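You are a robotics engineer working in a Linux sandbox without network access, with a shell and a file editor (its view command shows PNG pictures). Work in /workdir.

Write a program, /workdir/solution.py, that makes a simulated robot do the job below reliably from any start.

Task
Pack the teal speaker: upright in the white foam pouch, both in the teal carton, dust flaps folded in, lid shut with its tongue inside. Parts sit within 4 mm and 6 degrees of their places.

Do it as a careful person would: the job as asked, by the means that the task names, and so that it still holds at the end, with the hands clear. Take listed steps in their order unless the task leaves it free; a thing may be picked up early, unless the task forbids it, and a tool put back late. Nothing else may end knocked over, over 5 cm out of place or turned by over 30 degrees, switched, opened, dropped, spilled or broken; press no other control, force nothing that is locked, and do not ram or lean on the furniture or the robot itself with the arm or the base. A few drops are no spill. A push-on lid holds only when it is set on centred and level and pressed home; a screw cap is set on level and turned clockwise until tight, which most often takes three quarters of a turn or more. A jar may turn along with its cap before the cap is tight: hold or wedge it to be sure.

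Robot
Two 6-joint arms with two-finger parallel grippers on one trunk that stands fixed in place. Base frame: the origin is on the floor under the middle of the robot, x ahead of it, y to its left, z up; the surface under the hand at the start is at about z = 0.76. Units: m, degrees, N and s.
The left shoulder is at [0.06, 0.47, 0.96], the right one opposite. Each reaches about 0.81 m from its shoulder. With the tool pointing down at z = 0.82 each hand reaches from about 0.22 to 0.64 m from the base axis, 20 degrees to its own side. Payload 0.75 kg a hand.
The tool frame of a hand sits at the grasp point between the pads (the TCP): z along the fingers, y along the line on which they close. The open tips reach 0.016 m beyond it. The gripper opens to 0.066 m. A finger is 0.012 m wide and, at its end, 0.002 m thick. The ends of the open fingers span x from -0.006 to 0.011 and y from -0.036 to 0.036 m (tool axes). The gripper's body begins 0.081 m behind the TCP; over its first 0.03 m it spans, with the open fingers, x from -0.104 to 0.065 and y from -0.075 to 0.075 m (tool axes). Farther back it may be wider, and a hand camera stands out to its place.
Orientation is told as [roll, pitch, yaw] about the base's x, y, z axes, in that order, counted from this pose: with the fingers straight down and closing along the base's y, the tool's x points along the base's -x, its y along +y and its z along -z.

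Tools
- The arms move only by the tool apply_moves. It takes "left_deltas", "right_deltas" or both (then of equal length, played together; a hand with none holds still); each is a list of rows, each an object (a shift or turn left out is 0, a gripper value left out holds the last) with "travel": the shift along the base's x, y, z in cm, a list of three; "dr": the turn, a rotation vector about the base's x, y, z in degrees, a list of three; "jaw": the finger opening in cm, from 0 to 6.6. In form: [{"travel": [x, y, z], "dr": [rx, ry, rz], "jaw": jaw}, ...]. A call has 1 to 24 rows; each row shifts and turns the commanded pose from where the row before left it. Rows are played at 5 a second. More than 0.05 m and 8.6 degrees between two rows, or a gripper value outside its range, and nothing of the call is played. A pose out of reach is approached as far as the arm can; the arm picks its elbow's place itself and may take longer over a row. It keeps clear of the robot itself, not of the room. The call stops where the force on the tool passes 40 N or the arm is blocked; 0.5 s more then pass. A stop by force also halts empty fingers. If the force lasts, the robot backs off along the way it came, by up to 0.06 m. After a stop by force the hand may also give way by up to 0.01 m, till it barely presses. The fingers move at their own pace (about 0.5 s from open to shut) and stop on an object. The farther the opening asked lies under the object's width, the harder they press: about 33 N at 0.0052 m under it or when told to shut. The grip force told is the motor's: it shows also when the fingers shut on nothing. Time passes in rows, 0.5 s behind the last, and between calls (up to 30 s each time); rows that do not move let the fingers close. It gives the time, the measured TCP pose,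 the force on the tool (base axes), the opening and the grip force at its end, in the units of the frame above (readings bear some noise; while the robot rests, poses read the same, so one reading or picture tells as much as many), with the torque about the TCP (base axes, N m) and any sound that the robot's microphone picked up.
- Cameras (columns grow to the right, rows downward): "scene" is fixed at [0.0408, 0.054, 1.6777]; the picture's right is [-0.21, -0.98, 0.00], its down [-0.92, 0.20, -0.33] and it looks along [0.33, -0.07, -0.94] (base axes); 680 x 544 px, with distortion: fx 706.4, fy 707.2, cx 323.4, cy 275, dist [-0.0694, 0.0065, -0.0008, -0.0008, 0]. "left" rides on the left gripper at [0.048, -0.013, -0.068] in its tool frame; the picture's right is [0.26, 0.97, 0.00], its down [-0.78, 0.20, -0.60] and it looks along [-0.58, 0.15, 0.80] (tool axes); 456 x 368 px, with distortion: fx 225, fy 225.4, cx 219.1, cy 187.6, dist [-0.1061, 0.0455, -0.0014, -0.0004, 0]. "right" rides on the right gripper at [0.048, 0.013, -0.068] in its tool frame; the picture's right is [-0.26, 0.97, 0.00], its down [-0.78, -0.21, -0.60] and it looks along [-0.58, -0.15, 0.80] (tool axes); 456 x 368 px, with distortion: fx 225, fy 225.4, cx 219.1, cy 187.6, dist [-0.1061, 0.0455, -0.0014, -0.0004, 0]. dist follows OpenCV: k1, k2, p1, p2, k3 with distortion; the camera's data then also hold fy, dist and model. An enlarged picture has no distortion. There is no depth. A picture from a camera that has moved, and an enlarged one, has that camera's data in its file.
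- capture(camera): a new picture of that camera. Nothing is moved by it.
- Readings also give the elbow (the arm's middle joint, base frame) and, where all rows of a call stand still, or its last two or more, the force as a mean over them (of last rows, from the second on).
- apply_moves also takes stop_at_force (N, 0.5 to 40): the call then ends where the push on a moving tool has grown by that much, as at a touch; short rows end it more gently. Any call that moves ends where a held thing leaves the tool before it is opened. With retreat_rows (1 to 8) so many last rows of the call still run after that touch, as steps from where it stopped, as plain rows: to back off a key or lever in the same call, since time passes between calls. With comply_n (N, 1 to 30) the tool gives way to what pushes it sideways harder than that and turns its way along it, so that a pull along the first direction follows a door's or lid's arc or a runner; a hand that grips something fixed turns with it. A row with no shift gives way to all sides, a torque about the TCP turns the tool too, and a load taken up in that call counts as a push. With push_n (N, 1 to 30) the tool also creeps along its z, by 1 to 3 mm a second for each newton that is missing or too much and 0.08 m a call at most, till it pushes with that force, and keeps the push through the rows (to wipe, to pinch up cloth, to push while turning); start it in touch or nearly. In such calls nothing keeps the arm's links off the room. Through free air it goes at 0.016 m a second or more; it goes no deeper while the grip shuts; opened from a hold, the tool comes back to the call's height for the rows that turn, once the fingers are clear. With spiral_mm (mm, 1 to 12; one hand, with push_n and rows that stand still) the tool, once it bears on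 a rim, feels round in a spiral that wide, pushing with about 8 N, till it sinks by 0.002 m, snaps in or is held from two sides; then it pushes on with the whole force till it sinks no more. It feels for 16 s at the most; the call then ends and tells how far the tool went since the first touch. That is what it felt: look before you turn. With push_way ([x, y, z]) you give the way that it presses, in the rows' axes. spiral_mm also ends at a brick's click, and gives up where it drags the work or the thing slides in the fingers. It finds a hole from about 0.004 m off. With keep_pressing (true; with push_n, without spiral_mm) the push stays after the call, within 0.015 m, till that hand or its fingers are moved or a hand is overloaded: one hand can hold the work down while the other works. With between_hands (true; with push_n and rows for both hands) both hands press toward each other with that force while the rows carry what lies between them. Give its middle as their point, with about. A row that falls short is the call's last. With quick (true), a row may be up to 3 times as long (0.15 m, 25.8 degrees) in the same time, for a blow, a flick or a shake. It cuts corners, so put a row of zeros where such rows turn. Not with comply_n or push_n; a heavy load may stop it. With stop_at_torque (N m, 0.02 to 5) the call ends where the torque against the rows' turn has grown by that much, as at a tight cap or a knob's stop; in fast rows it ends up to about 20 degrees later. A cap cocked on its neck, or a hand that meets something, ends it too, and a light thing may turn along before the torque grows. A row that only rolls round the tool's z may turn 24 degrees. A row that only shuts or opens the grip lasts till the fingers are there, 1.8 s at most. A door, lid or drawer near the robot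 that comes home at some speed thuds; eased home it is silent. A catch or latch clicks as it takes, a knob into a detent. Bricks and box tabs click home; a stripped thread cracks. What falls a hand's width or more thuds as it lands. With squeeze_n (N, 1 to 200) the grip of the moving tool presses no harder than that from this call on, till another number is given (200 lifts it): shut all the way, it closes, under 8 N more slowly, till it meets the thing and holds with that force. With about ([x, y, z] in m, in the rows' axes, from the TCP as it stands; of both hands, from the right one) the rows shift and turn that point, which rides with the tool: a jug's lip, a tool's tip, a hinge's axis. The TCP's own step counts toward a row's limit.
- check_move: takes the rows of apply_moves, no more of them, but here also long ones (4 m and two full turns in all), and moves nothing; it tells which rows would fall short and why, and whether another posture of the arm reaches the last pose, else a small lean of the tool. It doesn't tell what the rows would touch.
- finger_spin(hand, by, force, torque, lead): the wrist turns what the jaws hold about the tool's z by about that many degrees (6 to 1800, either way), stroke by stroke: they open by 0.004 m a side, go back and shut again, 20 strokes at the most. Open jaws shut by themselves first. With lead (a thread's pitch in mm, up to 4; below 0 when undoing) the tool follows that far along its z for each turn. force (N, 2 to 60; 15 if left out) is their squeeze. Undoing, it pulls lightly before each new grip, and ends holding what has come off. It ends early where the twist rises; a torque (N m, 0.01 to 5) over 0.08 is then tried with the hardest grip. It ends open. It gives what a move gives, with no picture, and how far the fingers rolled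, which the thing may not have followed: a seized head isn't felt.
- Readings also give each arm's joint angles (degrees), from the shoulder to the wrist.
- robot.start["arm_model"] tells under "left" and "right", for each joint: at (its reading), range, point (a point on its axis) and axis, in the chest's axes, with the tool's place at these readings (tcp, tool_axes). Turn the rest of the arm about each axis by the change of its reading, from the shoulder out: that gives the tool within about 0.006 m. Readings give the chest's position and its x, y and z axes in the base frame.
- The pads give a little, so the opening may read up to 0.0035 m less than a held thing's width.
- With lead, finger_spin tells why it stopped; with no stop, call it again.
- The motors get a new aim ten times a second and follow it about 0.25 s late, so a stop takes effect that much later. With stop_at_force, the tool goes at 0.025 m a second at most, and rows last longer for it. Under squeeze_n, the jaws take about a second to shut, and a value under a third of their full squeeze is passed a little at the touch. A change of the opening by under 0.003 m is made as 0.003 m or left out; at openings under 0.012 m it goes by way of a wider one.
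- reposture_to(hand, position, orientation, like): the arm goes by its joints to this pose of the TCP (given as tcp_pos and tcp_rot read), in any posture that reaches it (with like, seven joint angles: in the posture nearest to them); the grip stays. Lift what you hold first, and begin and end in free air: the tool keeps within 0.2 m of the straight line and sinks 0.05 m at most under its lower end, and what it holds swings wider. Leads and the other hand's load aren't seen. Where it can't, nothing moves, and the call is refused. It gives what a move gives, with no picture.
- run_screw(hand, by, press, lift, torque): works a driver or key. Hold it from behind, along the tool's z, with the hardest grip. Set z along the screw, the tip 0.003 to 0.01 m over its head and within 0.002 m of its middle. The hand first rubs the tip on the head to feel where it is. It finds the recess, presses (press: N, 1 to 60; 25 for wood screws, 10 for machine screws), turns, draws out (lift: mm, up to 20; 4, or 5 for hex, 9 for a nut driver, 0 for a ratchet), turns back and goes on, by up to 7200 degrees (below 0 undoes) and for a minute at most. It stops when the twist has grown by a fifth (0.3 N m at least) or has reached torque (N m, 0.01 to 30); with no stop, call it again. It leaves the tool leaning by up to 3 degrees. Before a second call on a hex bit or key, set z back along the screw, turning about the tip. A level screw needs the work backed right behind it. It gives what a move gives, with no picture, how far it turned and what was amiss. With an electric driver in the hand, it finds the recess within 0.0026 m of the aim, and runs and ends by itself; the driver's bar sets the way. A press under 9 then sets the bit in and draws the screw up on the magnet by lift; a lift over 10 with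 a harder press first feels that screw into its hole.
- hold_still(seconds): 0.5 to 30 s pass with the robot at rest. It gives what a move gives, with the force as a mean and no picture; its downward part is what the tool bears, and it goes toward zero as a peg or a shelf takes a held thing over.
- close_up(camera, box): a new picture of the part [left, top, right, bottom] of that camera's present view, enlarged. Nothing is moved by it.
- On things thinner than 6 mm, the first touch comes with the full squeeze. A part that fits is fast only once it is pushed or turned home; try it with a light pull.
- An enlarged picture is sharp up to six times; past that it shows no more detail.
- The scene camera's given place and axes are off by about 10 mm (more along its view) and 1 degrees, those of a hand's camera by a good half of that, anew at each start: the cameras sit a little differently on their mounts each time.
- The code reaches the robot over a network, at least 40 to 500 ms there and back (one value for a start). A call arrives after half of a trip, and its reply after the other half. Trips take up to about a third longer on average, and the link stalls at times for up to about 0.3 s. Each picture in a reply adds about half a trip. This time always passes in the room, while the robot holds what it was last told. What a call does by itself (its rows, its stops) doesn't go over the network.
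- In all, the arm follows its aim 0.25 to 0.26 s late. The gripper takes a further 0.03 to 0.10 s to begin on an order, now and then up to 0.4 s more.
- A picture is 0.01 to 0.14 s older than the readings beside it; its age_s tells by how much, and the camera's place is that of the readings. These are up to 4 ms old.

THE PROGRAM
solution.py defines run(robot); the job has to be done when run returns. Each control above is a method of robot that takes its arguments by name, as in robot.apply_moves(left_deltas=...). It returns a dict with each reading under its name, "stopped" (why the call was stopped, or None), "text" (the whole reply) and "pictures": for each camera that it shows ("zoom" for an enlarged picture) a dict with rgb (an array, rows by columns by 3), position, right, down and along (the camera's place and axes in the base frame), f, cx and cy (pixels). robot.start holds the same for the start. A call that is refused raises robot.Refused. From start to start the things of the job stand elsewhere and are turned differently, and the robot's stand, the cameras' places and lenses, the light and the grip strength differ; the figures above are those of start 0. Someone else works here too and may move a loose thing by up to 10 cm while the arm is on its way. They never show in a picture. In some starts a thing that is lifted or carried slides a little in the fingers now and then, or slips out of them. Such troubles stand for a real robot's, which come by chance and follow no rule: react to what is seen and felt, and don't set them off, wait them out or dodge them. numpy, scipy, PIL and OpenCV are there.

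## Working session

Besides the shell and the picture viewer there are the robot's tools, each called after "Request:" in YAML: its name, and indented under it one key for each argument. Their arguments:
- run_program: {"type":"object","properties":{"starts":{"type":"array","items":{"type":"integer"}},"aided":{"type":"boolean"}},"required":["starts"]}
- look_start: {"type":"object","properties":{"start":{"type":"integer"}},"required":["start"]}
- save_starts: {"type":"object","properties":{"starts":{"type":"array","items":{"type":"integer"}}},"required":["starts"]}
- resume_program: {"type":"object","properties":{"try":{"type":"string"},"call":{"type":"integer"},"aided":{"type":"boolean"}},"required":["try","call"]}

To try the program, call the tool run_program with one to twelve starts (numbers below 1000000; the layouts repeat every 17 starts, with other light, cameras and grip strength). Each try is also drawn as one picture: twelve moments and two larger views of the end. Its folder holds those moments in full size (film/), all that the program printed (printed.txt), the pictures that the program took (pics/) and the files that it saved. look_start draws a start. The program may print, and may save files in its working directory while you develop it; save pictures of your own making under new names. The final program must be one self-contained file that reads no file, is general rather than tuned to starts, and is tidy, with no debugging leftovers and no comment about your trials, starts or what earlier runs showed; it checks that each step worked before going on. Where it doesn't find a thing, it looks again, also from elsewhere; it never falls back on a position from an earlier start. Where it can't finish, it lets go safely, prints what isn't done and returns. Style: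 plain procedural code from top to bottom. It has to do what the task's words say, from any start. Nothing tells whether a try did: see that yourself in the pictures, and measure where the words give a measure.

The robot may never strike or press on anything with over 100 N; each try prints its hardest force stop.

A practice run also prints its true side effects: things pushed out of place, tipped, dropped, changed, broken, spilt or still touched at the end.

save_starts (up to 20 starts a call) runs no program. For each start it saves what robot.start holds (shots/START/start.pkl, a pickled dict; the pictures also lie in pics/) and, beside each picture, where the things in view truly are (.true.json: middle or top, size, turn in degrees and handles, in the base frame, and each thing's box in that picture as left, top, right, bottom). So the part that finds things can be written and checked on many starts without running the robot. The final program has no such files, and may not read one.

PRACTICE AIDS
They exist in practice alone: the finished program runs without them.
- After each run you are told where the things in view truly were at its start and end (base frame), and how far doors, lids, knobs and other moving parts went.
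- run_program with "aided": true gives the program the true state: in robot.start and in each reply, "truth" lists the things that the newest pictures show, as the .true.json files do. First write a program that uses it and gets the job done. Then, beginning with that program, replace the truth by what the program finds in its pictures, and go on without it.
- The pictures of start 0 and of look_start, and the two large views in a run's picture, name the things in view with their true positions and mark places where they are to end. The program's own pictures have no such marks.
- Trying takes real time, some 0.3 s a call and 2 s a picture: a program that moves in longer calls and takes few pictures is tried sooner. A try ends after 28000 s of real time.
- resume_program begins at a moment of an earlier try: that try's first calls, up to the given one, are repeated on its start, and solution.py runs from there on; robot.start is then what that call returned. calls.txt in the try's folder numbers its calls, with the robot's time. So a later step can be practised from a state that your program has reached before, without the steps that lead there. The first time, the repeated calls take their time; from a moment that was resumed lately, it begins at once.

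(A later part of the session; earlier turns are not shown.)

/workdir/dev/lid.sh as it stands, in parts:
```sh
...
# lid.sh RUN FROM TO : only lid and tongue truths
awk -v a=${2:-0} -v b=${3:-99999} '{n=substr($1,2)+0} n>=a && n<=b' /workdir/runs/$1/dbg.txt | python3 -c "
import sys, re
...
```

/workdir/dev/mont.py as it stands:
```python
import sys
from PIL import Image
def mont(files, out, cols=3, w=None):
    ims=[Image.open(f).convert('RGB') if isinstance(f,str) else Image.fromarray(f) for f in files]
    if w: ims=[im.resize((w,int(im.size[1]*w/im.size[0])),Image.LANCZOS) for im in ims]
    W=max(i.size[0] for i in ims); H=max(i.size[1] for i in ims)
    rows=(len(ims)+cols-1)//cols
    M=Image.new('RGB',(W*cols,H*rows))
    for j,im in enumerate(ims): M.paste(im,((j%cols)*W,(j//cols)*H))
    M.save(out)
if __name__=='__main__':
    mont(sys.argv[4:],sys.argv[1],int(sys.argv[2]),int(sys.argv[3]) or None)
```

Request:
run_program:
  starts: [23,24,25,26,27,28,31,33]
  aided: true

```text
start 23: the program ran to its end; ended at 425 s after 237 calls; force stops 0; side effects: none; picture: runs/054_start23/film.png
truly, at the start (base frame, m): teal carton middle [0.413, 0.133, 0.819], turned 36.0 degrees; white foam pouch middle [0.498, -0.176, 0.805], turned 42.0 degrees; teal speaker middle [0.349, -0.092, 0.808], turned -30.0 degrees; right teal dust flap middle [0.359, 0.092, 0.889], turned to 132.0 degrees (shut 0.0, open 90.0); tongue of the teal carton middle [0.459, 0.069, 0.926], turned to 100.0 degrees (shut 90.0, open 0.0); teal carton lid middle [0.448, 0.085, 0.899], turned to 140.1 degrees (shut 0.0, open 90.0); left teal dust flap middle [0.468, 0.171, 0.889], turned to 132.0 degrees (shut 0.0, open 90.0); power key middle [0.612,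 -0.164, 0.846], slid to -0.0 (shut 0.0, open 0.002); volume knob middle [0.613, -0.137, 0.85], turned to 60.0 degrees (shut 0.0, open 120.0); volume knob middle [0.615, -0.257, 0.85], turned to 60.0 degrees (shut 0.0, open 120.0); carrying strap middle [0.605, -0.206, 0.809], turned to -0.0 degrees (shut 0.0, open 180.0); power key middle [0.617, -0.284, 0.846], slid to -0.0 (shut 0.0, open 0.002); portable speaker middle [0.61, -0.162, 0.802], turned -96.0 degrees; power key middle [0.607, -0.044, 0.846], slid to -0.0 (shut 0.0, open 0.002); carrying strap middle [0.608, -0.086, 0.809], turned to -0.0 degrees (shut 0.0, open 180.0); volume knob middle [0.604, -0.017, 0.85], turned to 60.0 degrees (shut 0.0, open 120.0)
truly, at the end (base frame, m): teal carton middle [0.358, 0.136, 0.819], turned 6.0 degrees; teal speaker middle [0.356, 0.138, 0.816], turned -174.0 degrees; check scale tare button middle [0.324, -0.535, 0.779], slid to -0.0 (shut 0.0, open 0.002); check scale middle [0.41, -0.48, 0.769], turned -90.0 degrees; tongue of the teal carton middle [0.355, 0.169, 0.871], turned to 87.9 degrees (shut 90.0, open 0.0); teal carton lid middle [0.359, 0.135, 0.878], turned to 0.1 degrees (shut 0.0, open 90.0); right teal dust flap middle [0.32, 0.131, 0.877], turned to 0.6 degrees (shut 0.0, open 90.0); left teal dust flap middle [0.397, 0.138, 0.877], turned to 0.6 degrees (shut 0.0, open 90.0); power key middle [0.617, -0.284, 0.846], slid to -0.0 (shut 0.0, open 0.002); volume knob middle [0.615, -0.257, 0.85], turned to 60.0 degrees (shut 0.0, open 120.0)
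truly, parts that move: right teal dust flap turns from 0 (shut) to 90 (open) degrees: 132 at the start, -0 to 132.1 on the way, 0.6 at the end; tongue of the teal carton turns from 90 (shut) to 0 (open) degrees: 100 at the start, 21.3 to 110 on the way, 87.9 at the end; teal carton lid turns from 0 (shut) to 90 (open) degrees: 140.1 at the start, -0 to 142.8 on the way, 0.1 at the end; left teal dust flap turns from 0 (shut) to 90 (open) degrees: 132 at the start, -0 to 132.1 on the way, 0.6 at the end; power key slides from 0 (shut) to 2 (open) mm: -0 at the start, -0 to -0 on the way, -0 at the end; volume knob turns from 0 (shut) to 120 (open) degrees: 60 at the start, 60 to 60 on the way, 60 at the end; volume knob turns from 0 (shut) to 120 (open) degrees: 60 at the start, 60 to 60 on the way, 60 at the end; carrying strap turns from 0 (shut) to 180 (open) degrees: -0 at the start, -0 to -0 on the way, -0 at the end

start 24: the program ran to its end; ended at 381 s after 193 calls; force stops 0; side effects: none; picture: runs/054_start24/film.png
truly, at the start (base frame, m): teal carton middle [0.346, 0.106, 0.819], turned -17.0 degrees; white foam pouch middle [0.45, -0.015, 0.805], turned 85.0 degrees; teal speaker middle [0.278, -0.084, 0.808], turned 126.0 degrees; right teal dust flap middle [0.281, 0.125, 0.889], turned to 132.0 degrees (shut 0.0, open 90.0); tongue of the teal carton middle [0.322, 0.031, 0.926], turned to 100.0 degrees (shut 90.0, open 0.0); teal carton lid middle [0.328, 0.05, 0.899], turned to 140.1 degrees (shut 0.0, open 90.0); left teal dust flap middle [0.41, 0.084, 0.889], turned to 132.0 degrees (shut 0.0, open 90.0); volume knob middle [0.554, -0.017, 0.85], turned to 60.0 degrees (shut 0.0, open 120.0); right dust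 flap middle [0.621, 0.168, 0.894], turned to 90.0 degrees (shut 0.0, open 90.0); left dust flap middle [0.623, 0.056, 0.894], turned to 90.0 degrees (shut 0.0, open 90.0); tuck flap middle [0.653, 0.113, 0.952], turned to 12.0 degrees (shut 90.0, open 0.0); power key middle [0.557, -0.044, 0.846], slid to -0.0 (shut 0.0, open 0.002); carton lid middle [0.655, 0.113, 0.911], turned to 90.0 degrees (shut 0.0, open 90.0); portable speaker middle [0.555, -0.041, 0.802], turned -86.0 degrees; speaker carton middle [0.621, 0.112, 0.819], turned 91.0 degrees; volume knob middle [0.563, -0.137, 0.85], turned to 60.0 degrees (shut 0.0, open 120.0)
truly, at the end (base frame, m): teal carton middle [0.349, 0.133, 0.819], turned 5.0 degrees; white foam pouch middle [0.351, 0.133, 0.809], turned -173.0 degrees; teal speaker middle [0.354, 0.132, 0.816], turned -174.0 degrees; check scale tare button middle [0.274, -0.535, 0.779], slid to -0.0 (shut 0.0, open 0.002); check scale middle [0.36, -0.48, 0.769], turned -90.0 degrees; tongue of the teal carton middle [0.346, 0.165, 0.87], turned to 87.8 degrees (shut 90.0, open 0.0); power key middle [0.567, -0.284, 0.846], slid to -0.0 (shut 0.0, open 0.002); volume knob middle [0.565, -0.257, 0.85], turned to 60.0 degrees (shut 0.0, open 120.0); teal carton lid middle [0.349, 0.131, 0.878], turned to 0.0 degrees (shut 0.0, open 90.0); right teal dust flap middle [0.311, 0.127, 0.877], turned to 0.6 degrees (shut 0.0, open 90.0); left teal dust flap middle [0.388, 0.135, 0.877], turned to 0.6 degrees (shut 0.0, open 90.0); portable speaker middle [0.565, -0.281, 0.802], turned -87.0 degrees; scrap of tape middle [0.583, 0.373, 0.76], turned -48.0 degrees
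truly, parts that move: right teal dust flap turns from 0 (shut) to 90 (open) degrees: 132 at the start, -0 to 132 on the way, 0.6 at the end; tongue of the teal carton turns from 90 (shut) to 0 (open) degrees: 100 at the start, 16.6 to 109.3 on the way, 87.8 at the end; teal carton lid turns from 0 (shut) to 90 (open) degrees: 140.1 at the start, -0 to 142 on the way, 0 at the end; left teal dust flap turns from 0 (shut) to 90 (open) degrees: 132 at the start, -0 to 132 on the way, 0.6 at the end; volume knob turns from 0 (shut) to 120 (open) degrees: 60 at the start, 60 to 60 on the way, 60 at the end; right dust flap turns from 0 (shut) to 90 (open) degrees: 90 at the start, 90 to 90 on the way, 90 at the end; left dust flap turns from 0 (shut) to 90 (open) degrees: 90 at the start, 90 to 90 on the way, 90 at the end; tuck flap turns from 90 (shut) to 0 (open) degrees: 12 at the start, 12 to 12 on the way, 12 at the end

start 25: the program ran to its end; ended at 490 s after 228 calls; force stops 0; side effects: none; picture: runs/054_start25/film.png
truly, at the start (base frame, m): teal carton middle [0.42, 0.173, 0.819], turned -47.0 degrees; white foam pouch middle [0.443, -0.155, 0.805], turned -137.0 degrees; teal speaker middle [0.395, -0.016, 0.808], turned -81.0 degrees; tongue of the teal carton middle [0.362, 0.119, 0.926], turned to 100.0 degrees (shut 90.0, open 0.0); teal carton lid middle [0.376, 0.132, 0.899], turned to 140.1 degrees (shut 0.0, open 90.0); right teal dust flap middle [0.373, 0.221, 0.889], turned to 132.0 degrees (shut 0.0, open 90.0); left teal dust flap middle [0.464, 0.122, 0.889], turned to 132.0 degrees (shut 0.0, open 90.0); check scale tare button middle [0.274, -0.485, 0.779], slid to -0.0 (shut 0.0, open 0.002); check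 scale middle [0.36, -0.43, 0.769], turned -90.0 degrees; tuck flap middle [0.653, 0.162, 0.952], turned to 12.0 degrees (shut 90.0, open 0.0); volume knob middle [0.554, 0.033, 0.85], turned to 60.0 degrees (shut 0.0, open 120.0); right dust flap middle [0.621, 0.218, 0.894], turned to 90.0 degrees (shut 0.0, open 90.0); left dust flap middle [0.623, 0.106, 0.894], turned to 90.0 degrees (shut 0.0, open 90.0); power key middle [0.557, 0.006, 0.846], slid to -0.0 (shut 0.0, open 0.002); carton lid middle [0.655, 0.162, 0.911], turned to 90.0 degrees (shut 0.0, open 90.0); portable speaker middle [0.555, 0.008, 0.802], turned -86.0 degrees
truly, at the end (base frame, m): teal carton middle [0.354, 0.133, 0.819], turned 5.0 degrees; white foam pouch middle [0.355, 0.135, 0.809], turned 5.0 degrees; teal speaker middle [0.305, -0.473, 0.805], turned -124.0 degrees; check scale middle [0.36, -0.43, 0.769], turned -90.0 degrees; right teal dust flap middle [0.287, 0.125, 0.889], turned to 132.0 degrees (shut 0.0, open 90.0); scrap of tape middle [0.583, 0.423, 0.76], turned -48.0 degrees; carrying strap middle [0.567, -0.276, 0.809], turned to -0.0 degrees (shut 0.0, open 180.0); left teal dust flap middle [0.421, 0.137, 0.889], turned to 132.0 degrees (shut 0.0, open 90.0); power key middle [0.567, -0.234, 0.846], slid to -0.0 (shut 0.0, open 0.002); volume knob middle [0.565, -0.207, 0.85], turned to 60.0 degrees (shut 0.0, open 120.0); portable speaker middle [0.565, -0.232, 0.802], turned -87.0 degrees
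truly, parts that move: tongue of the teal carton turns from 90 (shut) to 0 (open) degrees: 100 at the start, 100 to 100 on the way, 100 at the end; teal carton lid turns from 0 (shut) to 90 (open) degrees: 140.1 at the start, 140.1 to 140.5 on the way, 140.5 at the end; right teal dust flap turns from 0 (shut) to 90 (open) degrees: 132 at the start, 132 to 132 on the way, 132 at the end; left teal dust flap turns from 0 (shut) to 90 (open) degrees: 132 at the start, 132 to 132 on the way, 132 at the end; check scale tare button slides from 0 (shut) to 2 (open) mm: -0 at the start, -0 to -0 on the way, -0 at the end; tuck flap turns from 90 (shut) to 0 (open) degrees: 12 at the start, 12 to 12 on the way, 12 at the end; volume knob turns from 0 (shut) to 120 (open) degrees: 60 at the start, 60 to 60 on the way, 60 at the end; right dust flap turns from 0 (shut) to 90 (open) degrees: 90 at the start, 90 to 90 on the way, 90 at the end
Going on from a new look: the right arm was stopped: stopped in row 11 (right hand): the held thing left the tool; the commanded pose is now the measured one
Going on from a new look: the pouch is not seen in the carton
Going on from a new look: the pouch is not in sight
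Going on from a new look: the pouch is not in sight
Going on from a new look: the pouch is not in sight
Going on from a new look: the pouch is not in sight
Going on from a new look: the pouch is not in sight
Going on from a new look: the pouch is not in sight
Not done: the pouch is not in the carton, the carton is not shut

start 26: the program ran to its end; ended at 614 s after 227 calls; force stops 0; side effects: none; picture: runs/054_start26/film.png
truly, at the start (base frame, m): teal carton middle [0.438, 0.075, 0.819], turned 129.0 degrees; white foam pouch middle [0.405, -0.138, 0.805], turned 91.0 degrees; teal speaker middle [0.296, -0.077, 0.808], turned -166.0 degrees; left teal dust flap middle [0.398, 0.129, 0.889], turned to 132.0 degrees (shut 0.0, open 90.0); tongue of the teal carton middle [0.5, 0.124, 0.926], turned to 100.0 degrees (shut 90.0, open 0.0); teal carton lid middle [0.485, 0.112, 0.899], turned to 140.1 degrees (shut 0.0, open 90.0); right teal dust flap middle [0.482, 0.024, 0.889], turned to 132.0 degrees (shut 0.0, open 90.0); volume knob middle [0.554, -0.017, 0.85], turned to 60.0 degrees (shut 0.0, open 120.0); right dust flap middle [0.621, 0.168, 0.894], turned to 90.0 degrees (shut 0.0, open 90.0); left dust flap middle [0.623, 0.056, 0.894], turned to 90.0 degrees (shut 0.0, open 90.0); tuck flap middle [0.653, 0.112, 0.952], turned to 12.0 degrees (shut 90.0, open 0.0); power key middle [0.557, -0.044, 0.846], slid to -0.0 (shut 0.0, open 0.002); carton lid middle [0.655, 0.112, 0.911], turned to 90.0 degrees (shut 0.0, open 90.0); portable speaker middle [0.555, -0.042, 0.802], turned -86.0 degrees; volume knob middle [0.563, -0.137, 0.85], turned to 60.0 degrees (shut 0.0, open 120.0); speaker carton middle [0.621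, 0.112, 0.819], turned 91.0 degrees
truly, at the end (base frame, m): teal carton middle [0.33, 0.137, 0.795], turned -17.0 degrees; check scale tare button middle [0.274, -0.535, 0.779], slid to -0.0 (shut 0.0, open 0.002); check scale middle [0.36, -0.48, 0.769], turned -90.0 degrees; tongue of the teal carton middle [0.364, 0.251, 0.873], turned to 22.7 degrees (shut 90.0, open 0.0); teal carton lid middle [0.354, 0.218, 0.85], turned to 128.3 degrees (shut 0.0, open 90.0); right teal dust flap middle [0.286, 0.223, 0.797], turned to 132.4 degrees (shut 0.0, open 90.0); left teal dust flap middle [0.414, 0.185, 0.797], turned to 131.7 degrees (shut 0.0, open 90.0); portable speaker middle [0.565, -0.282, 0.802], turned -87.0 degrees; scrap of tape middle [0.583, 0.373, 0.76], turned -48.0 degrees
truly, parts that move: left teal dust flap turns from 0 (shut) to 90 (open) degrees: 132 at the start, 131.7 to 132 on the way, 131.7 at the end; tongue of the teal carton turns from 90 (shut) to 0 (open) degrees: 100 at the start, 22.7 to 100 on the way, 22.7 at the end; teal carton lid turns from 0 (shut) to 90 (open) degrees: 140.1 at the start, 128.3 to 170 on the way, 128.3 at the end; right teal dust flap turns from 0 (shut) to 90 (open) degrees: 132 at the start, 132 to 132.6 on the way, 132.4 at the end; volume knob turns from 0 (shut) to 120 (open) degrees: 60 at the start, 60 to 60 on the way, 60 at the end; right dust flap turns from 0 (shut) to 90 (open) degrees: 90 at the start, 90 to 90 on the way, 90 at the end; left dust flap turns from 0 (shut) to 90 (open) degrees: 90 at the start, 90 to 90 on the way, 90 at the end; tuck flap turns from 90 (shut) to 0 (open) degrees: 12 at the start, 12 to 12 on the way, 12 at the end
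Going on from a new look: the carton is not where it was seen before
Going on from a new look: the carton is not in sight
Going on from a new look: the carton is not in sight
Going on from a new look: the carton is not in sight
Going on from a new look: the carton is not in sight
Going on from a new look: the carton is not in sight
Going on from a new look: the carton is not in sight
Going on from a new look: the carton is not in sight
Not done: the pouch is not in the carton, the carton is not shut

start 27: the program ran to its end; ended at 366 s after 186 calls; force stops 0; side effects: none; picture: runs/054_start27/film.png
truly, at the start (base frame, m): teal carton middle [0.384, 0.16, 0.819], turned 148.0 degrees; white foam pouch middle [0.464, -0.063, 0.805], turned -117.0 degrees; teal speaker middle [0.34, -0.131, 0.808], turned -51.0 degrees; tongue of the teal carton middle [0.426, 0.227, 0.926], turned to 100.0 degrees (shut 90.0, open 0.0); teal carton lid middle [0.416, 0.211, 0.899], turned to 140.1 degrees (shut 0.0, open 90.0); left teal dust flap middle [0.328, 0.197, 0.889], turned to 132.0 degrees (shut 0.0, open 90.0); right teal dust flap middle [0.442, 0.126, 0.889], turned to 132.0 degrees (shut 0.0, open 90.0); volume knob middle [0.604, 0.083, 0.85], turned to 60.0 degrees (shut 0.0, open 120.0); power key middle [0.607, 0.056, 0.846], slid to -0.0 (shut 0.0, open 0.002); left dust flap middle [0.673, 0.156, 0.894], turned to 90.0 degrees (shut 0.0, open 90.0); right dust flap middle [0.671, 0.268, 0.894], turned to 90.0 degrees (shut 0.0, open 90.0); portable speaker middle [0.605, 0.058, 0.802], turned -86.0 degrees; tuck flap middle [0.703, 0.212, 0.952], turned to 12.0 degrees (shut 90.0, open 0.0); carton lid middle [0.705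, 0.212, 0.911], turned to 90.0 degrees (shut 0.0, open 90.0); speaker carton middle [0.671, 0.212, 0.819], turned 91.0 degrees; volume knob middle [0.613, -0.037, 0.85], turned to 60.0 degrees (shut 0.0, open 120.0)
truly, at the end (base frame, m): teal carton middle [0.344, 0.128, 0.819], turned 3.0 degrees; white foam pouch middle [0.344, 0.126, 0.809], turned 3.0 degrees; check scale tare button middle [0.324, -0.435, 0.779], slid to -0.0 (shut 0.0, open 0.002); check scale middle [0.41, -0.38, 0.769], turned -90.0 degrees; tongue of the teal carton middle [0.342, 0.16, 0.87], turned to 87.8 degrees (shut 90.0, open 0.0); teal carton lid middle [0.344, 0.126, 0.878], turned to 0.0 degrees (shut 0.0, open 90.0); right teal dust flap middle [0.305, 0.124, 0.877], turned to 0.6 degrees (shut 0.0, open 90.0); left teal dust flap middle [0.382, 0.128, 0.877], turned to 0.6 degrees (shut 0.0, open 90.0); scrap of tape middle [0.633, 0.473, 0.76], turned -48.0 degrees
truly, parts that move: tongue of the teal carton turns from 90 (shut) to 0 (open) degrees: 100 at the start, 16.9 to 100.1 on the way, 87.8 at the end; teal carton lid turns from 0 (shut) to 90 (open) degrees: 140.1 at the start, -0 to 142.5 on the way, 0 at the end; left teal dust flap turns from 0 (shut) to 90 (open) degrees: 132 at the start, -0 to 132.1 on the way, 0.6 at the end; right teal dust flap turns from 0 (shut) to 90 (open) degrees: 132 at the start, -0 to 132.1 on the way, 0.6 at the end; volume knob turns from 0 (shut) to 120 (open) degrees: 60 at the start, 60 to 60 on the way, 60 at the end; power key slides from 0 (shut) to 2 (open) mm: -0 at the start, -0 to -0 on the way, -0 at the end; left dust flap turns from 0 (shut) to 90 (open) degrees: 90 at the start, 90 to 90 on the way, 90 at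 the end; right dust flap turns from 0 (shut) to 90 (open) degrees: 90 at the start, 90 to 90 on the way, 90 at the end

start 28: the program ran to its end; ended at 393 s after 197 calls; force stops 0; side effects: none; picture: runs/054_start28/film.png
truly, at the start (base frame, m): teal carton middle [0.426, 0.09, 0.819], turned -166.0 degrees; white foam pouch middle [0.447, -0.029, 0.805], turned 14.0 degrees; teal speaker middle [0.293, -0.138, 0.808], turned 122.0 degrees; tongue of the teal carton middle [0.408, 0.167, 0.926], turned to 100.0 degrees (shut 90.0, open 0.0); left teal dust flap middle [0.361, 0.076, 0.889], turned to 132.0 degrees (shut 0.0, open 90.0); teal carton lid middle [0.413, 0.148, 0.899], turned to 140.1 degrees (shut 0.0, open 90.0); right teal dust flap middle [0.491, 0.108, 0.889], turned to 132.0 degrees (shut 0.0, open 90.0); power key middle [0.562, -0.114, 0.846], slid to -0.0 (shut 0.0, open 0.002); volume knob middle [0.563, -0.087, 0.85], turned to 60.0 degrees (shut 0.0, open 120.0); volume knob middle [0.565, -0.207, 0.85], turned to 60.0 degrees (shut 0.0, open 120.0); volume knob middle [0.554, 0.033, 0.85], turned to 60.0 degrees (shut 0.0, open 120.0); carrying strap middle [0.555, -0.156, 0.809], turned to -0.0 degrees (shut 0.0, open 180.0); power key middle [0.567, -0.234, 0.846], slid to -0.0 (shut 0.0, open 0.002); portable speaker middle [0.56, -0.112, 0.802], turned -96.0 degrees; power key middle [0.557, 0.006, 0.846], slid to -0.0 (shut 0.0, open 0.002); carrying strap middle [0.558, -0.036, 0.809], turned to -0.0 degrees (shut 0.0, open 180.0)
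truly, at the end (base frame, m): teal carton middle [0.348, 0.137, 0.819], turned 5.0 degrees; white foam pouch middle [0.351, 0.14, 0.809], turned -175.0 degrees; teal speaker middle [0.35, 0.141, 0.816], turned -175.0 degrees; check scale tare button middle [0.274, -0.485, 0.779], slid to -0.0 (shut 0.0, open 0.002); check scale middle [0.36, -0.43, 0.769], turned -90.0 degrees; tongue of the teal carton middle [0.345, 0.169, 0.87], turned to 87.8 degrees (shut 90.0, open 0.0); teal carton lid middle [0.348, 0.136, 0.878], turned to 0.0 degrees (shut 0.0, open 90.0); right teal dust flap middle [0.31, 0.132, 0.877], turned to 0.6 degrees (shut 0.0, open 90.0); left teal dust flap middle [0.387, 0.139, 0.877], turned to 0.6 degrees (shut 0.0, open 90.0); power key middle [0.567, -0.234, 0.846], slid to -0.0 (shut 0.0, open 0.002); volume knob middle [0.565, -0.207, 0.85], turned to 60.0 degrees (shut 0.0, open 120.0); portable speaker middle [0.565, -0.232, 0.802], turned -87.0 degrees
truly, parts that move: tongue of the teal carton turns from 90 (shut) to 0 (open) degrees: 100 at the start, 17.1 to 110 on the way, 87.8 at the end; left teal dust flap turns from 0 (shut) to 90 (open) degrees: 132 at the start, -0 to 132.1 on the way, 0.6 at the end; teal carton lid turns from 0 (shut) to 90 (open) degrees: 140.1 at the start, -0 to 142 on the way, 0 at the end; right teal dust flap turns from 0 (shut) to 90 (open) degrees: 132 at the start, -0 to 132.1 on the way, 0.6 at the end; power key slides from 0 (shut) to 2 (open) mm: -0 at the start, -0 to -0 on the way, -0 at the end; volume knob turns from 0 (shut) to 120 (open) degrees: 60 at the start, 60 to 60 on the way, 60 at the end; volume knob turns from 0 (shut) to 120 (open) degrees: 60 at the start, 60 to 60 on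 the way, 60 at the end; volume knob turns from 0 (shut) to 120 (open) degrees: 60 at the start, 60 to 60 on the way, 60 at the end

start 31: the program ran to its end; ended at 399 s after 192 calls; force stops 0; side effects: none; picture: runs/054_start31/film.png
truly, at the start (base frame, m): teal carton middle [0.411, 0.157, 0.819], turned 137.0 degrees; white foam pouch middle [0.357, -0.178, 0.805], turned -40.0 degrees; teal speaker middle [0.408, 0.031, 0.808], turned -144.0 degrees; left teal dust flap middle [0.363, 0.204, 0.889], turned to 132.0 degrees (shut 0.0, open 90.0); tongue of the teal carton middle [0.465, 0.215, 0.926], turned to 100.0 degrees (shut 90.0, open 0.0); teal carton lid middle [0.452, 0.201, 0.899], turned to 140.1 degrees (shut 0.0, open 90.0); right teal dust flap middle [0.461, 0.113, 0.889], turned to 132.0 degrees (shut 0.0, open 90.0); power key middle [0.612, -0.064, 0.846], slid to -0.0 (shut 0.0, open 0.002); volume knob middle [0.613, -0.037, 0.85], turned to 60.0 degrees (shut 0.0, open 120.0); volume knob middle [0.615, -0.157, 0.85], turned to 60.0 degrees (shut 0.0, open 120.0); carrying strap middle [0.605, -0.106, 0.809], turned to -0.0 degrees (shut 0.0, open 180.0); volume knob middle [0.604, 0.083, 0.85], turned to 60.0 degrees (shut 0.0, open 120.0); power key middle [0.607, 0.056, 0.846], slid to -0.0 (shut 0.0, open 0.002); portable speaker middle [0.61, -0.061, 0.802], turned -96.0 degrees; power key middle [0.617, -0.184, 0.846], slid to -0.0 (shut 0.0, open 0.002); carrying strap middle [0.608, 0.014, 0.809], turned to -0.0 degrees (shut 0.0, open 180.0)
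truly, at the end (base frame, m): teal carton middle [0.354, 0.131, 0.819], turned 4.0 degrees; teal speaker middle [0.354, 0.129, 0.816], turned 4.0 degrees; check scale tare button middle [0.324, -0.435, 0.779], slid to -0.0 (shut 0.0, open 0.002); check scale middle [0.41, -0.38, 0.769], turned -90.0 degrees; tongue of the teal carton middle [0.352, 0.164, 0.87], turned to 87.8 degrees (shut 90.0, open 0.0); teal carton lid middle [0.354, 0.13, 0.878], turned to 0.0 degrees (shut 0.0, open 90.0); left teal dust flap middle [0.393, 0.132, 0.877], turned to 0.6 degrees (shut 0.0, open 90.0); scrap of tape middle [0.633, 0.473, 0.76], turned -48.0 degrees
truly, parts that move: left teal dust flap turns from 0 (shut) to 90 (open) degrees: 132 at the start, -0 to 132 on the way, 0.6 at the end; tongue of the teal carton turns from 90 (shut) to 0 (open) degrees: 100 at the start, 15.5 to 110 on the way, 87.8 at the end; teal carton lid turns from 0 (shut) to 90 (open) degrees: 140.1 at the start, -0 to 146 on the way, 0 at the end; right teal dust flap turns from 0 (shut) to 90 (open) degrees: 132 at the start, -0 to 132.1 on the way, 0.6 at the end; power key slides from 0 (shut) to 2 (open) mm: -0 at the start, -0 to -0 on the way, -0 at the end; volume knob turns from 0 (shut) to 120 (open) degrees: 60 at the start, 60 to 60 on the way, 60 at the end; volume knob turns from 0 (shut) to 120 (open) degrees: 60 at the start, 60 to 60 on the way, 60 at the end; carrying strap turns from 0 (shut) to 180 (open) degrees: -0 at the start, -0 to -0 on the way, -0 at the end

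start 33: the program ran to its end; ended at 451 s after 207 calls; force stops 0; side effects: none; picture: runs/054_start33/film.png
truly, at the start (base frame, m): teal carton middle [0.432, 0.155, 0.819], turned 1.0 degrees; white foam pouch middle [0.397, 0.02, 0.805], turned -67.0 degrees; teal speaker middle [0.314, -0.168, 0.808], turned -16.0 degrees; right teal dust flap middle [0.364, 0.152, 0.889], turned to 132.0 degrees (shut 0.0, open 90.0); tongue of the teal carton middle [0.433, 0.076, 0.926], turned to 100.0 degrees (shut 90.0, open 0.0); teal carton lid middle [0.433, 0.096, 0.899], turned to 140.1 degrees (shut 0.0, open 90.0); left teal dust flap middle [0.499, 0.155, 0.889], turned to 132.0 degrees (shut 0.0, open 90.0); volume knob middle [0.554, 0.033, 0.85], turned to 60.0 degrees (shut 0.0, open 120.0); right dust flap middle [0.621, 0.218, 0.894], turned to 90.0 degrees (shut 0.0, open 90.0); left dust flap middle [0.623, 0.106, 0.894], turned to 90.0 degrees (shut 0.0, open 90.0); power key middle [0.557, 0.006, 0.846], slid to -0.0 (shut 0.0, open 0.002); tuck flap middle [0.653, 0.162, 0.952], turned to 12.0 degrees (shut 90.0, open 0.0); carton lid middle [0.655, 0.162, 0.911], turned to 90.0 degrees (shut 0.0, open 90.0); volume knob middle [0.563, -0.087, 0.85], turned to 60.0 degrees (shut 0.0, open 120.0); power key middle [0.562, -0.114, 0.846], slid to -0.0 (shut 0.0, open 0.002); portable speaker middle [0.555, 0.008, 0.802], turned -86.0 degrees
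truly, at the end (base frame, m): teal carton middle [0.362, 0.142, 0.819], turned 4.0 degrees; white foam pouch middle [0.361, 0.142, 0.809], turned 3.0 degrees; teal speaker middle [0.359, 0.141, 0.816], turned -177.0 degrees; check scale tare button middle [0.274, -0.485, 0.779], slid to -0.0 (shut 0.0, open 0.002); check scale middle [0.36, -0.43, 0.769], turned -90.0 degrees; tongue of the teal carton middle [0.359, 0.174, 0.871], turned to 88.3 degrees (shut 90.0, open 0.0); teal carton lid middle [0.362, 0.141, 0.879], turned to 0.5 degrees (shut 0.0, open 90.0); right teal dust flap middle [0.323, 0.138, 0.877], turned to 0.7 degrees (shut 0.0, open 90.0); scrap of tape middle [0.583, 0.423, 0.76], turned -48.0 degrees; left teal dust flap middle [0.4, 0.143, 0.877], turned to 0.7 degrees (shut 0.0, open 90.0); power key middle [0.567, -0.234, 0.846], slid to -0.0 (shut 0.0, open 0.002); volume knob middle [0.565, -0.207, 0.85], turned to 60.0 degrees (shut 0.0, open 120.0)
truly, parts that move: right teal dust flap turns from 0 (shut) to 90 (open) degrees: 132 at the start, -0 to 132.1 on the way, 0.7 at the end; tongue of the teal carton turns from 90 (shut) to 0 (open) degrees: 100 at the start, 17.8 to 110 on the way, 88.3 at the end; teal carton lid turns from 0 (shut) to 90 (open) degrees: 140.1 at the start, -0 to 143.8 on the way, 0.5 at the end; left teal dust flap turns from 0 (shut) to 90 (open) degrees: 132 at the start, -0 to 132.1 on the way, 0.7 at the end; volume knob turns from 0 (shut) to 120 (open) degrees: 60 at the start, 60 to 60 on the way, 60 at the end; right dust flap turns from 0 (shut) to 90 (open) degrees: 90 at the start, 90 to 90 on the way, 90 at the end; left dust flap turns from 0 (shut) to 90 (open) degrees: 90 at the start,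 90 to 90 on the way, 90 at the end; power key slides from 0 (shut) to 2 (open) mm: -0 at the start, -0 to -0 on the way, -0 at the end
```

```bash
cd /workdir; cp main.py dev/main_054.py; cat > dev/f.sh <<'EOF'
#!/bin/sh
# f.sh RUN A B : compact log
awk -v a=$2 -v b=$3 '{n=substr($1,2)+0} n>=a && n<=b' /workdir/runs/$1/dbg.txt | sed -E 's/f\+ [-0-9.]* f- [-0-9.]* //; s/tongue [0-9.]*//; s/real=.*//; s/ folds.*//; s/ +/ /g' | cut -c1-${4:-190}
EOF
python3 dev/sum.py 054 | cut -c1-900
```

```text
# 054_start23 19:spe>pouch r p0 @39 | seat[3.5 -1.6] true [2.9 -1.3 4. 1.] | 51:CENTRE 11.7 | seat[-2.8 -0.] true [-2.8 -0.1 4. -1.] | 68:CENTRE 9.4 | seat[-1.4 0.2] true [-1.4 -0.1 4. 1.] | 84:pou>[303,-45,90,] r p0 @122 | seat[-1.4 0.1] true [-1. 0. 4. 0.] | 105:car>[350,135,5,] l p0 @151 | 135:pou>carton l p0 @199 | seat[-2.3 -4.4] true [1.2 1.9 4. 0.] [-1.3 -2.9 4. 0.] | 186:rais 106/40 @300 | 214:tuck 7/93 @354 | 223:ease 0/88 @398 | 226:shut 0/88 @406 || IN [1.1 0.9 4. 0. ] [-0.7 3.1 4. 0. ] 

# 054_start24 19:spe>pouch r p20 @41 | seat[-1.9 0.2] true [-2. -0.2 4. 0.] | 46:pou>[263,-69,90,] r p10 @82 | seat[-1.8 0.2] true [-1. 0. 4. 0.] | 69:car>[350,135,5,] l p0 @120 | 99:pou>carton l p0 @167 | seat[4.7 -4.] true [-3. 0.3 4. 0.] [1.7 -3.2 4. 0.] | 145:rais 101/36 @259 | 171:tuck 8/94 @311 | 180:ease 0/88 @356 | 183:shut 0/88 @363 || IN [-2.9 1.4 4. -1. ] [ 2. -0.2 4. 2. ] 

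# 054_start25 19:spe>pouch r p10 @41 | seat[-1.2 0.2] true [0.7 -0.7 4. 0.] | 45:pou>[250,-60,90,] r p0 @76 | 54:FAIL the right arm was stopped: stopped in row 11 (right hand): the held th | noseat | 75:car>[350,135,5,] l p0 @133 | 90:pou>carton l p10 @157 | noseat | 115:FAIL the pouch is not seen in the carton | noseat | 134:FAIL the pouch is not in sight | noseat | 152:FAIL the pouch is not in sight | noseat | 170:FAIL the pouch is not in sight | noseat | 188:FAIL the pouch is not in sight | noseat | 206:FAIL the pouch is not in sight | noseat | 224:FAIL the pouch is not in sight || IN  

# 054_start26 19:spe>pouch r p0 @38 | seat[1.9 0.8] true [2. 1. 4. 1.] | 44:pou>[244,-54,90,] r p0 @73 | seat[1.9 -0.2] true [2. 0. 4. 0.] | 59:car>[350,135,5,] l p0 @93 | 89:pou>carton l p0 @141 | 117:FAIL the carton is not where it was seen before | 133:FAIL the carton is not in sight | 148:FAIL the carton is not in sight | 163:FAIL the carton is not in sight | 178:FAIL the carton is not in sight | 193:FAIL the carton is not in sight | 208:FAIL the carton is not in sight | 223:FAIL the carton is not in sight || IN  

# 054_start27 19:spe>pouch r p10 @45 | seat[-0.1 1.7] true [0. -2.2 4. 0.] | 45:pou>[314,-79,90,] r p10 @79 | seat[-0.1 -0.2] true [0. -1. 4. 0.] | 64:car>[350,135,5,] l p0 @102 | 95:pou>carton l p10 @152 | seat[1.4 -4.2] true [0.9 -1.1 4. -1.] [0.9 -2. 4. 0.] | 140:rais 99/36 @250 | 164:tuck 5/92 @300 | 172:ease 0/88 @339 | 175:shut 0/88 @346 || IN [ 0.9 -2. 4. 0. ] [-0.1 -2. 4. 0. ] 

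# 054_start28 19:spe>pouch r p10 @40 | seat[1.9 -1.1] true [2.8 -1.6 4. -1.] | 48:pou>[262,-64,90,] r p10 @84 | seat[1.8 0.2] true [2. -0. 4. 0.] | 64:car>[350,135,5,] l p0 @107 | 103:pou>carton l p0 @171 | seat[2.9 4.3] true [-0.2 -2. 4. 0.] [3.2 1.7 4. 0.] | 148:rais 99/36 @265 | 174:tuck 8/93 @317 | 184:ease 0/88 @368 | 187:shut 0/88 @375 || IN [ 0.9 -1.1 4. 0. ] [3.3 2.7 4. 0. ] 

# 054_start31 19:spe>pouch r p10 @42 | seat[0.3 -1.3] true [-1.3 1.5 4. -1.] | 46:pou>[305,-79,-90,] r p0 @84 | seat[0.2 0.2] true [0. 0. 4. 0.] | 63:car>[350,135,5,] l p0 @110 | 93:pou>carton l p10 @164 | seat[-0.4 -3.2] true [1.1 0.9 4. 0.] [-0.1 -2. 4. 0.] | 142:rais 98/34 @272 | 169:tuck 8/94 @326 | 178:ease 0/88 @371 | 181:shut 0/88 @379 || IN [0.1 1. 4. 0. ] [-0.1 -1. 4. 0. ] 

# 054_start33 20:car>[273,134,-60,] l p0 @48 | 35:spe>pouch r p10 @76 | seat[1.5 -1.8] true [-2.4 2.1 4. 0.] | 77:pou>[245,-62,90,] r p10 @152 | seat[1.6 0.1] true [-1. -0. 4. 0.] | 96:car>[350,135,5,] l p0 @181 | 113:pou>carton l p0 @212 | seat[-2.2 -0.] true [-2. 0.1 4. 0.] [0.1 1. 4. -1.] | 159:rais 102/36 @317 | 185:tuck 7/93 @376 | 194:ease 0/88 @422 | 197:shut 0/88 @430 || IN [-2. -0.9 4. 0. ] [-1. 0.1 4. -1. ] 
```

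```bash
cd /workdir && sh dev/f.sh 054_start25 45 75 210; echo; sh dev/f.sh 054_start26 89 117 230
```

```text
[45] look r pouch fit 36 q1.00 change [-0.1 -0.3 -0.6 -0.2] tilt [-0.2 -0. ] vs truth [-10.8 1.5 -0.5]
[45] SHOWS pouch True q [0.28 1. ] seat [-1.2 0.2] true [ 0.7 -0.7 4. 0. ] 
[45] SEAT speaker True q [0.28 1. ] seen [-1.2 0.2 4. ] true [ 0.7 -0.7 4. 0. ] 
[45] CK carry car [420, 173, 819] -47.0 t0 lid 140.1 pou [443, -155, 805] -137.0 t0 spe [442, -155, 812] -137.0 t0 t=76.3 
[45] == move pouch right pitch 0 [250. -60. 90.] t=76.3 
[47] look r pouch fit 39 q1.00 change [-0.1 -0.1 0.4 -0. ] tilt [-0.1 -0. ] vs truth [-10.9 1.3 -0.2]
[49] look r pouch fit 40 q1.00 change [ 0.5 0.9 -0.5 0.1] tilt [-0. -0.] vs truth [-11.1 2.3 -0.6]
[50] settle [ 0.2 -0.4 0.4] turn [ 0.2 -0.1 -0.2] elbow 79
[51] lower True [-0.6 -0.9 -0.2]
[51] settle [-0.6 -0.9 -0.2] turn [ 0.3 -0.1 -0.3] elbow 81
[52] jaw 0 {'squeeze_n': 25} 0.0568 20.6 pou [443, -155, 805] -137.0 t0 spe [442, -156, 812] -137.0 t0
[53] CK pick car [420, 173, 819] -47.0 t0 lid 140.1 pou [442, -157, 821] -137.0 t0 spe [441, -158, 828] -137.0 t0 t=87.1 
[54] ! apply_moves stopped in row 11 (right hand): the held thing left the tool; the commanded pose is now the measured one stopped in row 11 (right hand): the held thing left the tool; the commanded pose is no
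[54] FAIL drive the right arm was stopped: stopped in row 11 (right hand): the held thing left the tool; the commanded pose is now the measured one fit 40 1.0
[54] FAIL carry the right arm was stopped: stopped in row 11 (right hand): the held thing left the tool; the commanded pose is now the measured one fit 40 1.0
[58] ! apply_moves None heard: click, thud
[58] jaw 0.066 {'squeeze_n': 200} 0.066 0.1 pou [320, -91, 805] -97.0 t0 spe [305, -473, 805] -124.0 t89
[59] bench carton fit 48 q0.31 [417. 175. -49.] car [420, 173, 819] -47.0 t0
[60] fingers l q0.88 [-2.46 -6.06 -8.05]
[62] fingers l q0.93 [-2.45 -6.24 -8.01]
[63] look l carton fit 51 q0.96 change [ 6.8 -0.6 0.2 -0.9] tilt [0.1 0. ] vs truth [ 0.9 -3.3 0.2]
[65] fingers l q1.00 [-2.39 -6.3 -7.92]
[66] look l carton fit 53 q0.97 change [-8.2 -0.2 -0.2 0.5] tilt [0. 0.2] vs truth [-4.5 2.8 0. ]
[68] fingers l q1.00 [-2.5 -6.44 -7.45]
[69] look l carton fit 55 q0.95 change [ 2.5 0.7 -0.6 1. ] tilt [-0.1 -0.3] vs truth [-2.4 1.4 -0.6]
[71] look l carton fit 56 q1.00 change [0.2 0.7 0.5 0.5] tilt [-0.6 -0. ] vs truth [-1.6 1.8 -0.1]
[73] look l carton fit 57 q0.98 change [-0.4 -0.3 0.4 -0.1] tilt [-0. 0.1] vs truth [-2.1 1.9 0.3]
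[75] look l carton fit 58 q0.98 change [ 0.2 -0.2 -0. 0.1] tilt [-0.2 -0.1] vs truth [-2.1 1.6 0.3]
[75] SHOWS carton False q [0. 0.] seat true [381. 31.7 -3. -27. ] [ 124.9 -253.2 0. -50. ]
[75] SEAT pouch False q [0. 0.] seen true [381. 31.7 -3. -27. ] [ 124.9 -253.2 0. -50. ]
[75] bench pouch fit 68 q0.43 [309. -87. 82.] pou [320, -91, 805] -97.0 t0
[75] CK stock car [420, 173, 819] -47.0 t0 lid 140.1 pou [320, -91, 805] -97.0 t0 spe [305, -473, 805] -124.0 t89 t=132.6 
[75] == move carton left pitch 0 [350. 135. 5.] t=132.6 

[89] look l carton fit 56 q0.97 change [ 0. -0.5 0.3 -0.7] tilt [-0.2 0.5] vs truth [17.3 7. 0.3]
[89] CK carry car [332, 128, 819] 4.0 t0 lid 140.5 pou [253, -57, 805] 89.0 t0 spe [253, -55, 812] -91.0 t0 t=141.3 
[89] == move pouch left pitch 0 carton t=141.3 
[92] look l carton fit 57 q0.97 change [ 0.7 -0.2 -0.4 0.2] tilt [0.4 0.6] vs truth [18.1 6.9 -0.2]
[94] look l pouch fit 58 q1.00 change [-0.2 -0.6 -0.6 0.1] tilt [0.3 0. ] vs truth [22.2 4.8 0.1]
[96] look l pouch fit 59 q1.00 change [ 0.6 -0.7 -0.3 0.1] tilt [0. 0.] vs truth [22.9 5.4 -0.2]
[98] settle [-0.3 1.4 -1.4] [-0.3 0.2 -1.1] turn [-0.2 -0.1 0. ] elbow 47
[99] lower True [ 0.2 -0.2 -0.2]
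[99] settle [ 0.2 -0.2 -0.2] turn [-0.4 -0.3 0.1] elbow 50
[100] jaw 0 {'squeeze_n': 25} 0.0564 22.5 pou [253, -57, 805] 89.0 t0 spe [253, -55, 812] -91.0 t0
[101] CK pick car [332, 128, 819] 4.0 t0 lid 140.5 pou [252, -54, 817] 89.0 t1 spe [252, -53, 824] -91.0 t1 t=163.6 
[101] side view firmness 2.3
[104] hold True fit 60 q0.66 gap 0.0564 change [ 1.4 -0.3 0.1 -0.2 0.2 0. ] tips [-1.1 0.1 69.2]
[104] look l carton fit 61 q0.97 change [-0.9 0.7 0.2 -0. ] tilt [-0. 0.] vs truth [17.1 7.5 -0. ]
[106] hold True fit 62 q0.75 gap 0.0564 change [ 0. 0.1 0. 0.3 -0.1 0. ] tips [-1.2 -0. 69.1]
[107] settle [ 0. 0.6 -0.6] turn [ 0. -0.1 0.1] elbow 83
[108] lower True [ 0.5 -0.3 -0.2]
[109] lower True [0.1 1. 0.8]
[110] hold True fit 63 q1.00 gap 0.0564 change [-0.1 -0. 0. 0. 0.1 0. ] tips [-1.1 0. 69.1]
[110] look l carton fit 64 q0.94 change [ 1.1 -0.5 -0. 0.7] tilt [0. 0.] vs truth [18.3 7.1 -0.1]
[112] settle [-0.5 1.5 4.9] [-1.6 0.8 -1.8] [ 0.9 -0.3 -1.9] turn [ 0.1 -0.4 -0.1] elbow 91
[113] jaw 0.066 {} 0.066 0.1 pou [335, 125, 808] 180.0 t0 spe [333, 125, 816] 0.0 t0
[115] ! apply_moves None heard: thud
[117] FAIL look the carton is not where it was seen before fit 66 0.37
[117] FAIL shows_speaker the carton is not where it was seen before fit 66 0.37
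[117] FAIL is_seated the carton is not where it was seen before fit 66 0.37
[117] FAIL carry the carton is not where it was seen before fit 66 0.37
```

View /workdir/runs/054_start25/film.png

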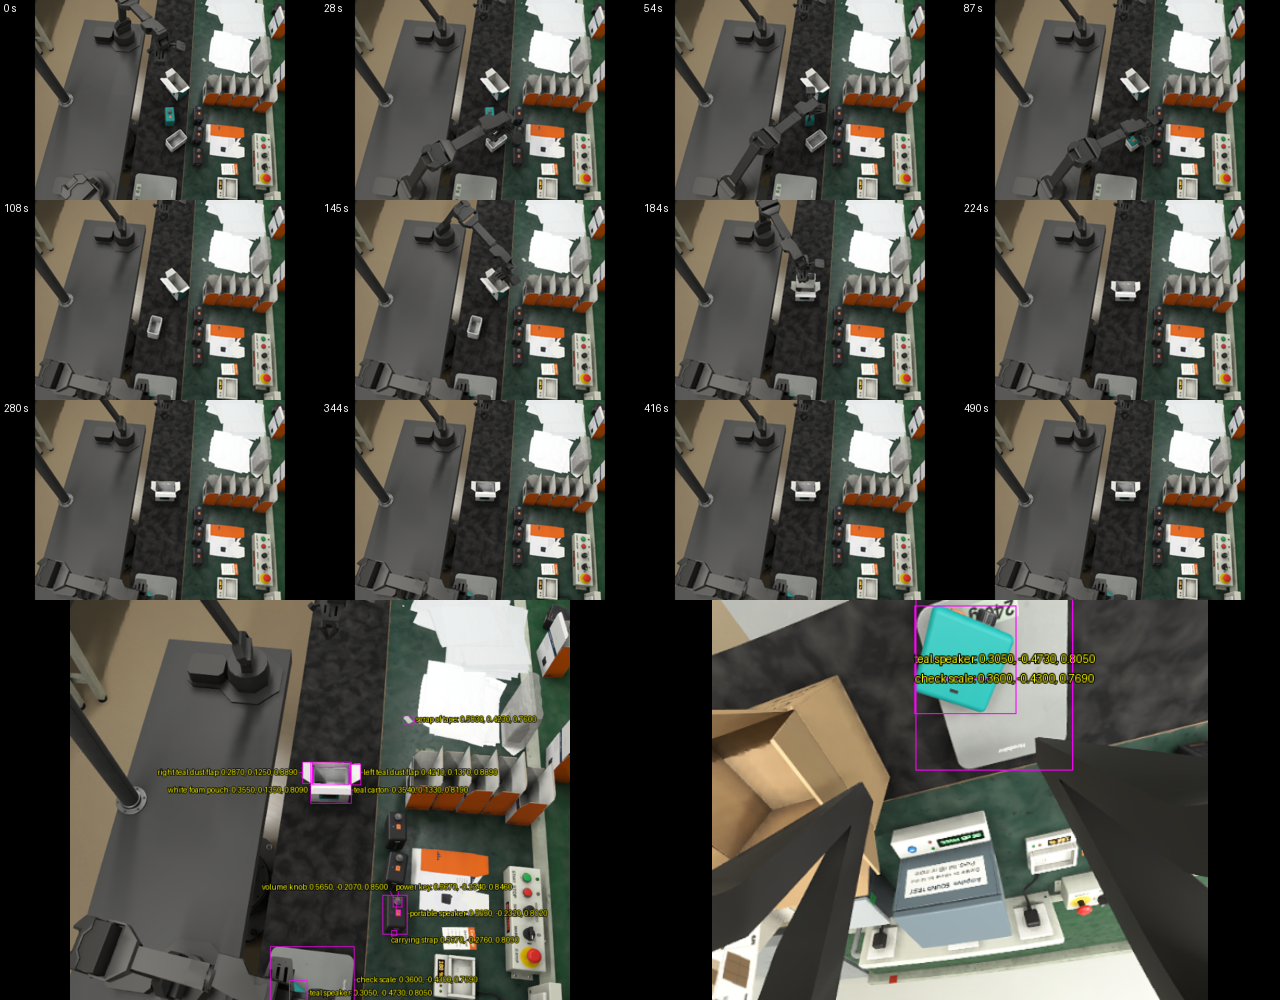

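```bash
cd /workdir && R=runs/054_start26; ls $R/film; sed -n 108,118p $R/calls.txt | cut -c1-200; python3 dev/mont.py /tmp/m.png 3 500 $R/fit_062.jpg $R/fit_063.jpg $R/fit_064.jpg $R/fit_065.jpg $R/film/$(ls $R/film | sed -n 5p) $R/film/$(ls $R/film | sed -n 6p)
```

```text
00_0s.png
01_26s.png
02_63s.png
03_86s.png
04_118s.png
05_157s.png
06_214s.png
07_253s.png
08_312s.png
09_394s.png
10_524s.png
11_614s.png
108 177.0 s apply_moves
109 179.0 s apply_moves
110 179.1 s close_up
111 180.4 s apply_moves
112 181.4 s apply_moves
113 182.6 s apply_moves
114 184.2 s apply_moves
115 186.3 s apply_moves
116 186.4 s close_up
117 186.6 s close_up
118 187.7 s apply_moves
```

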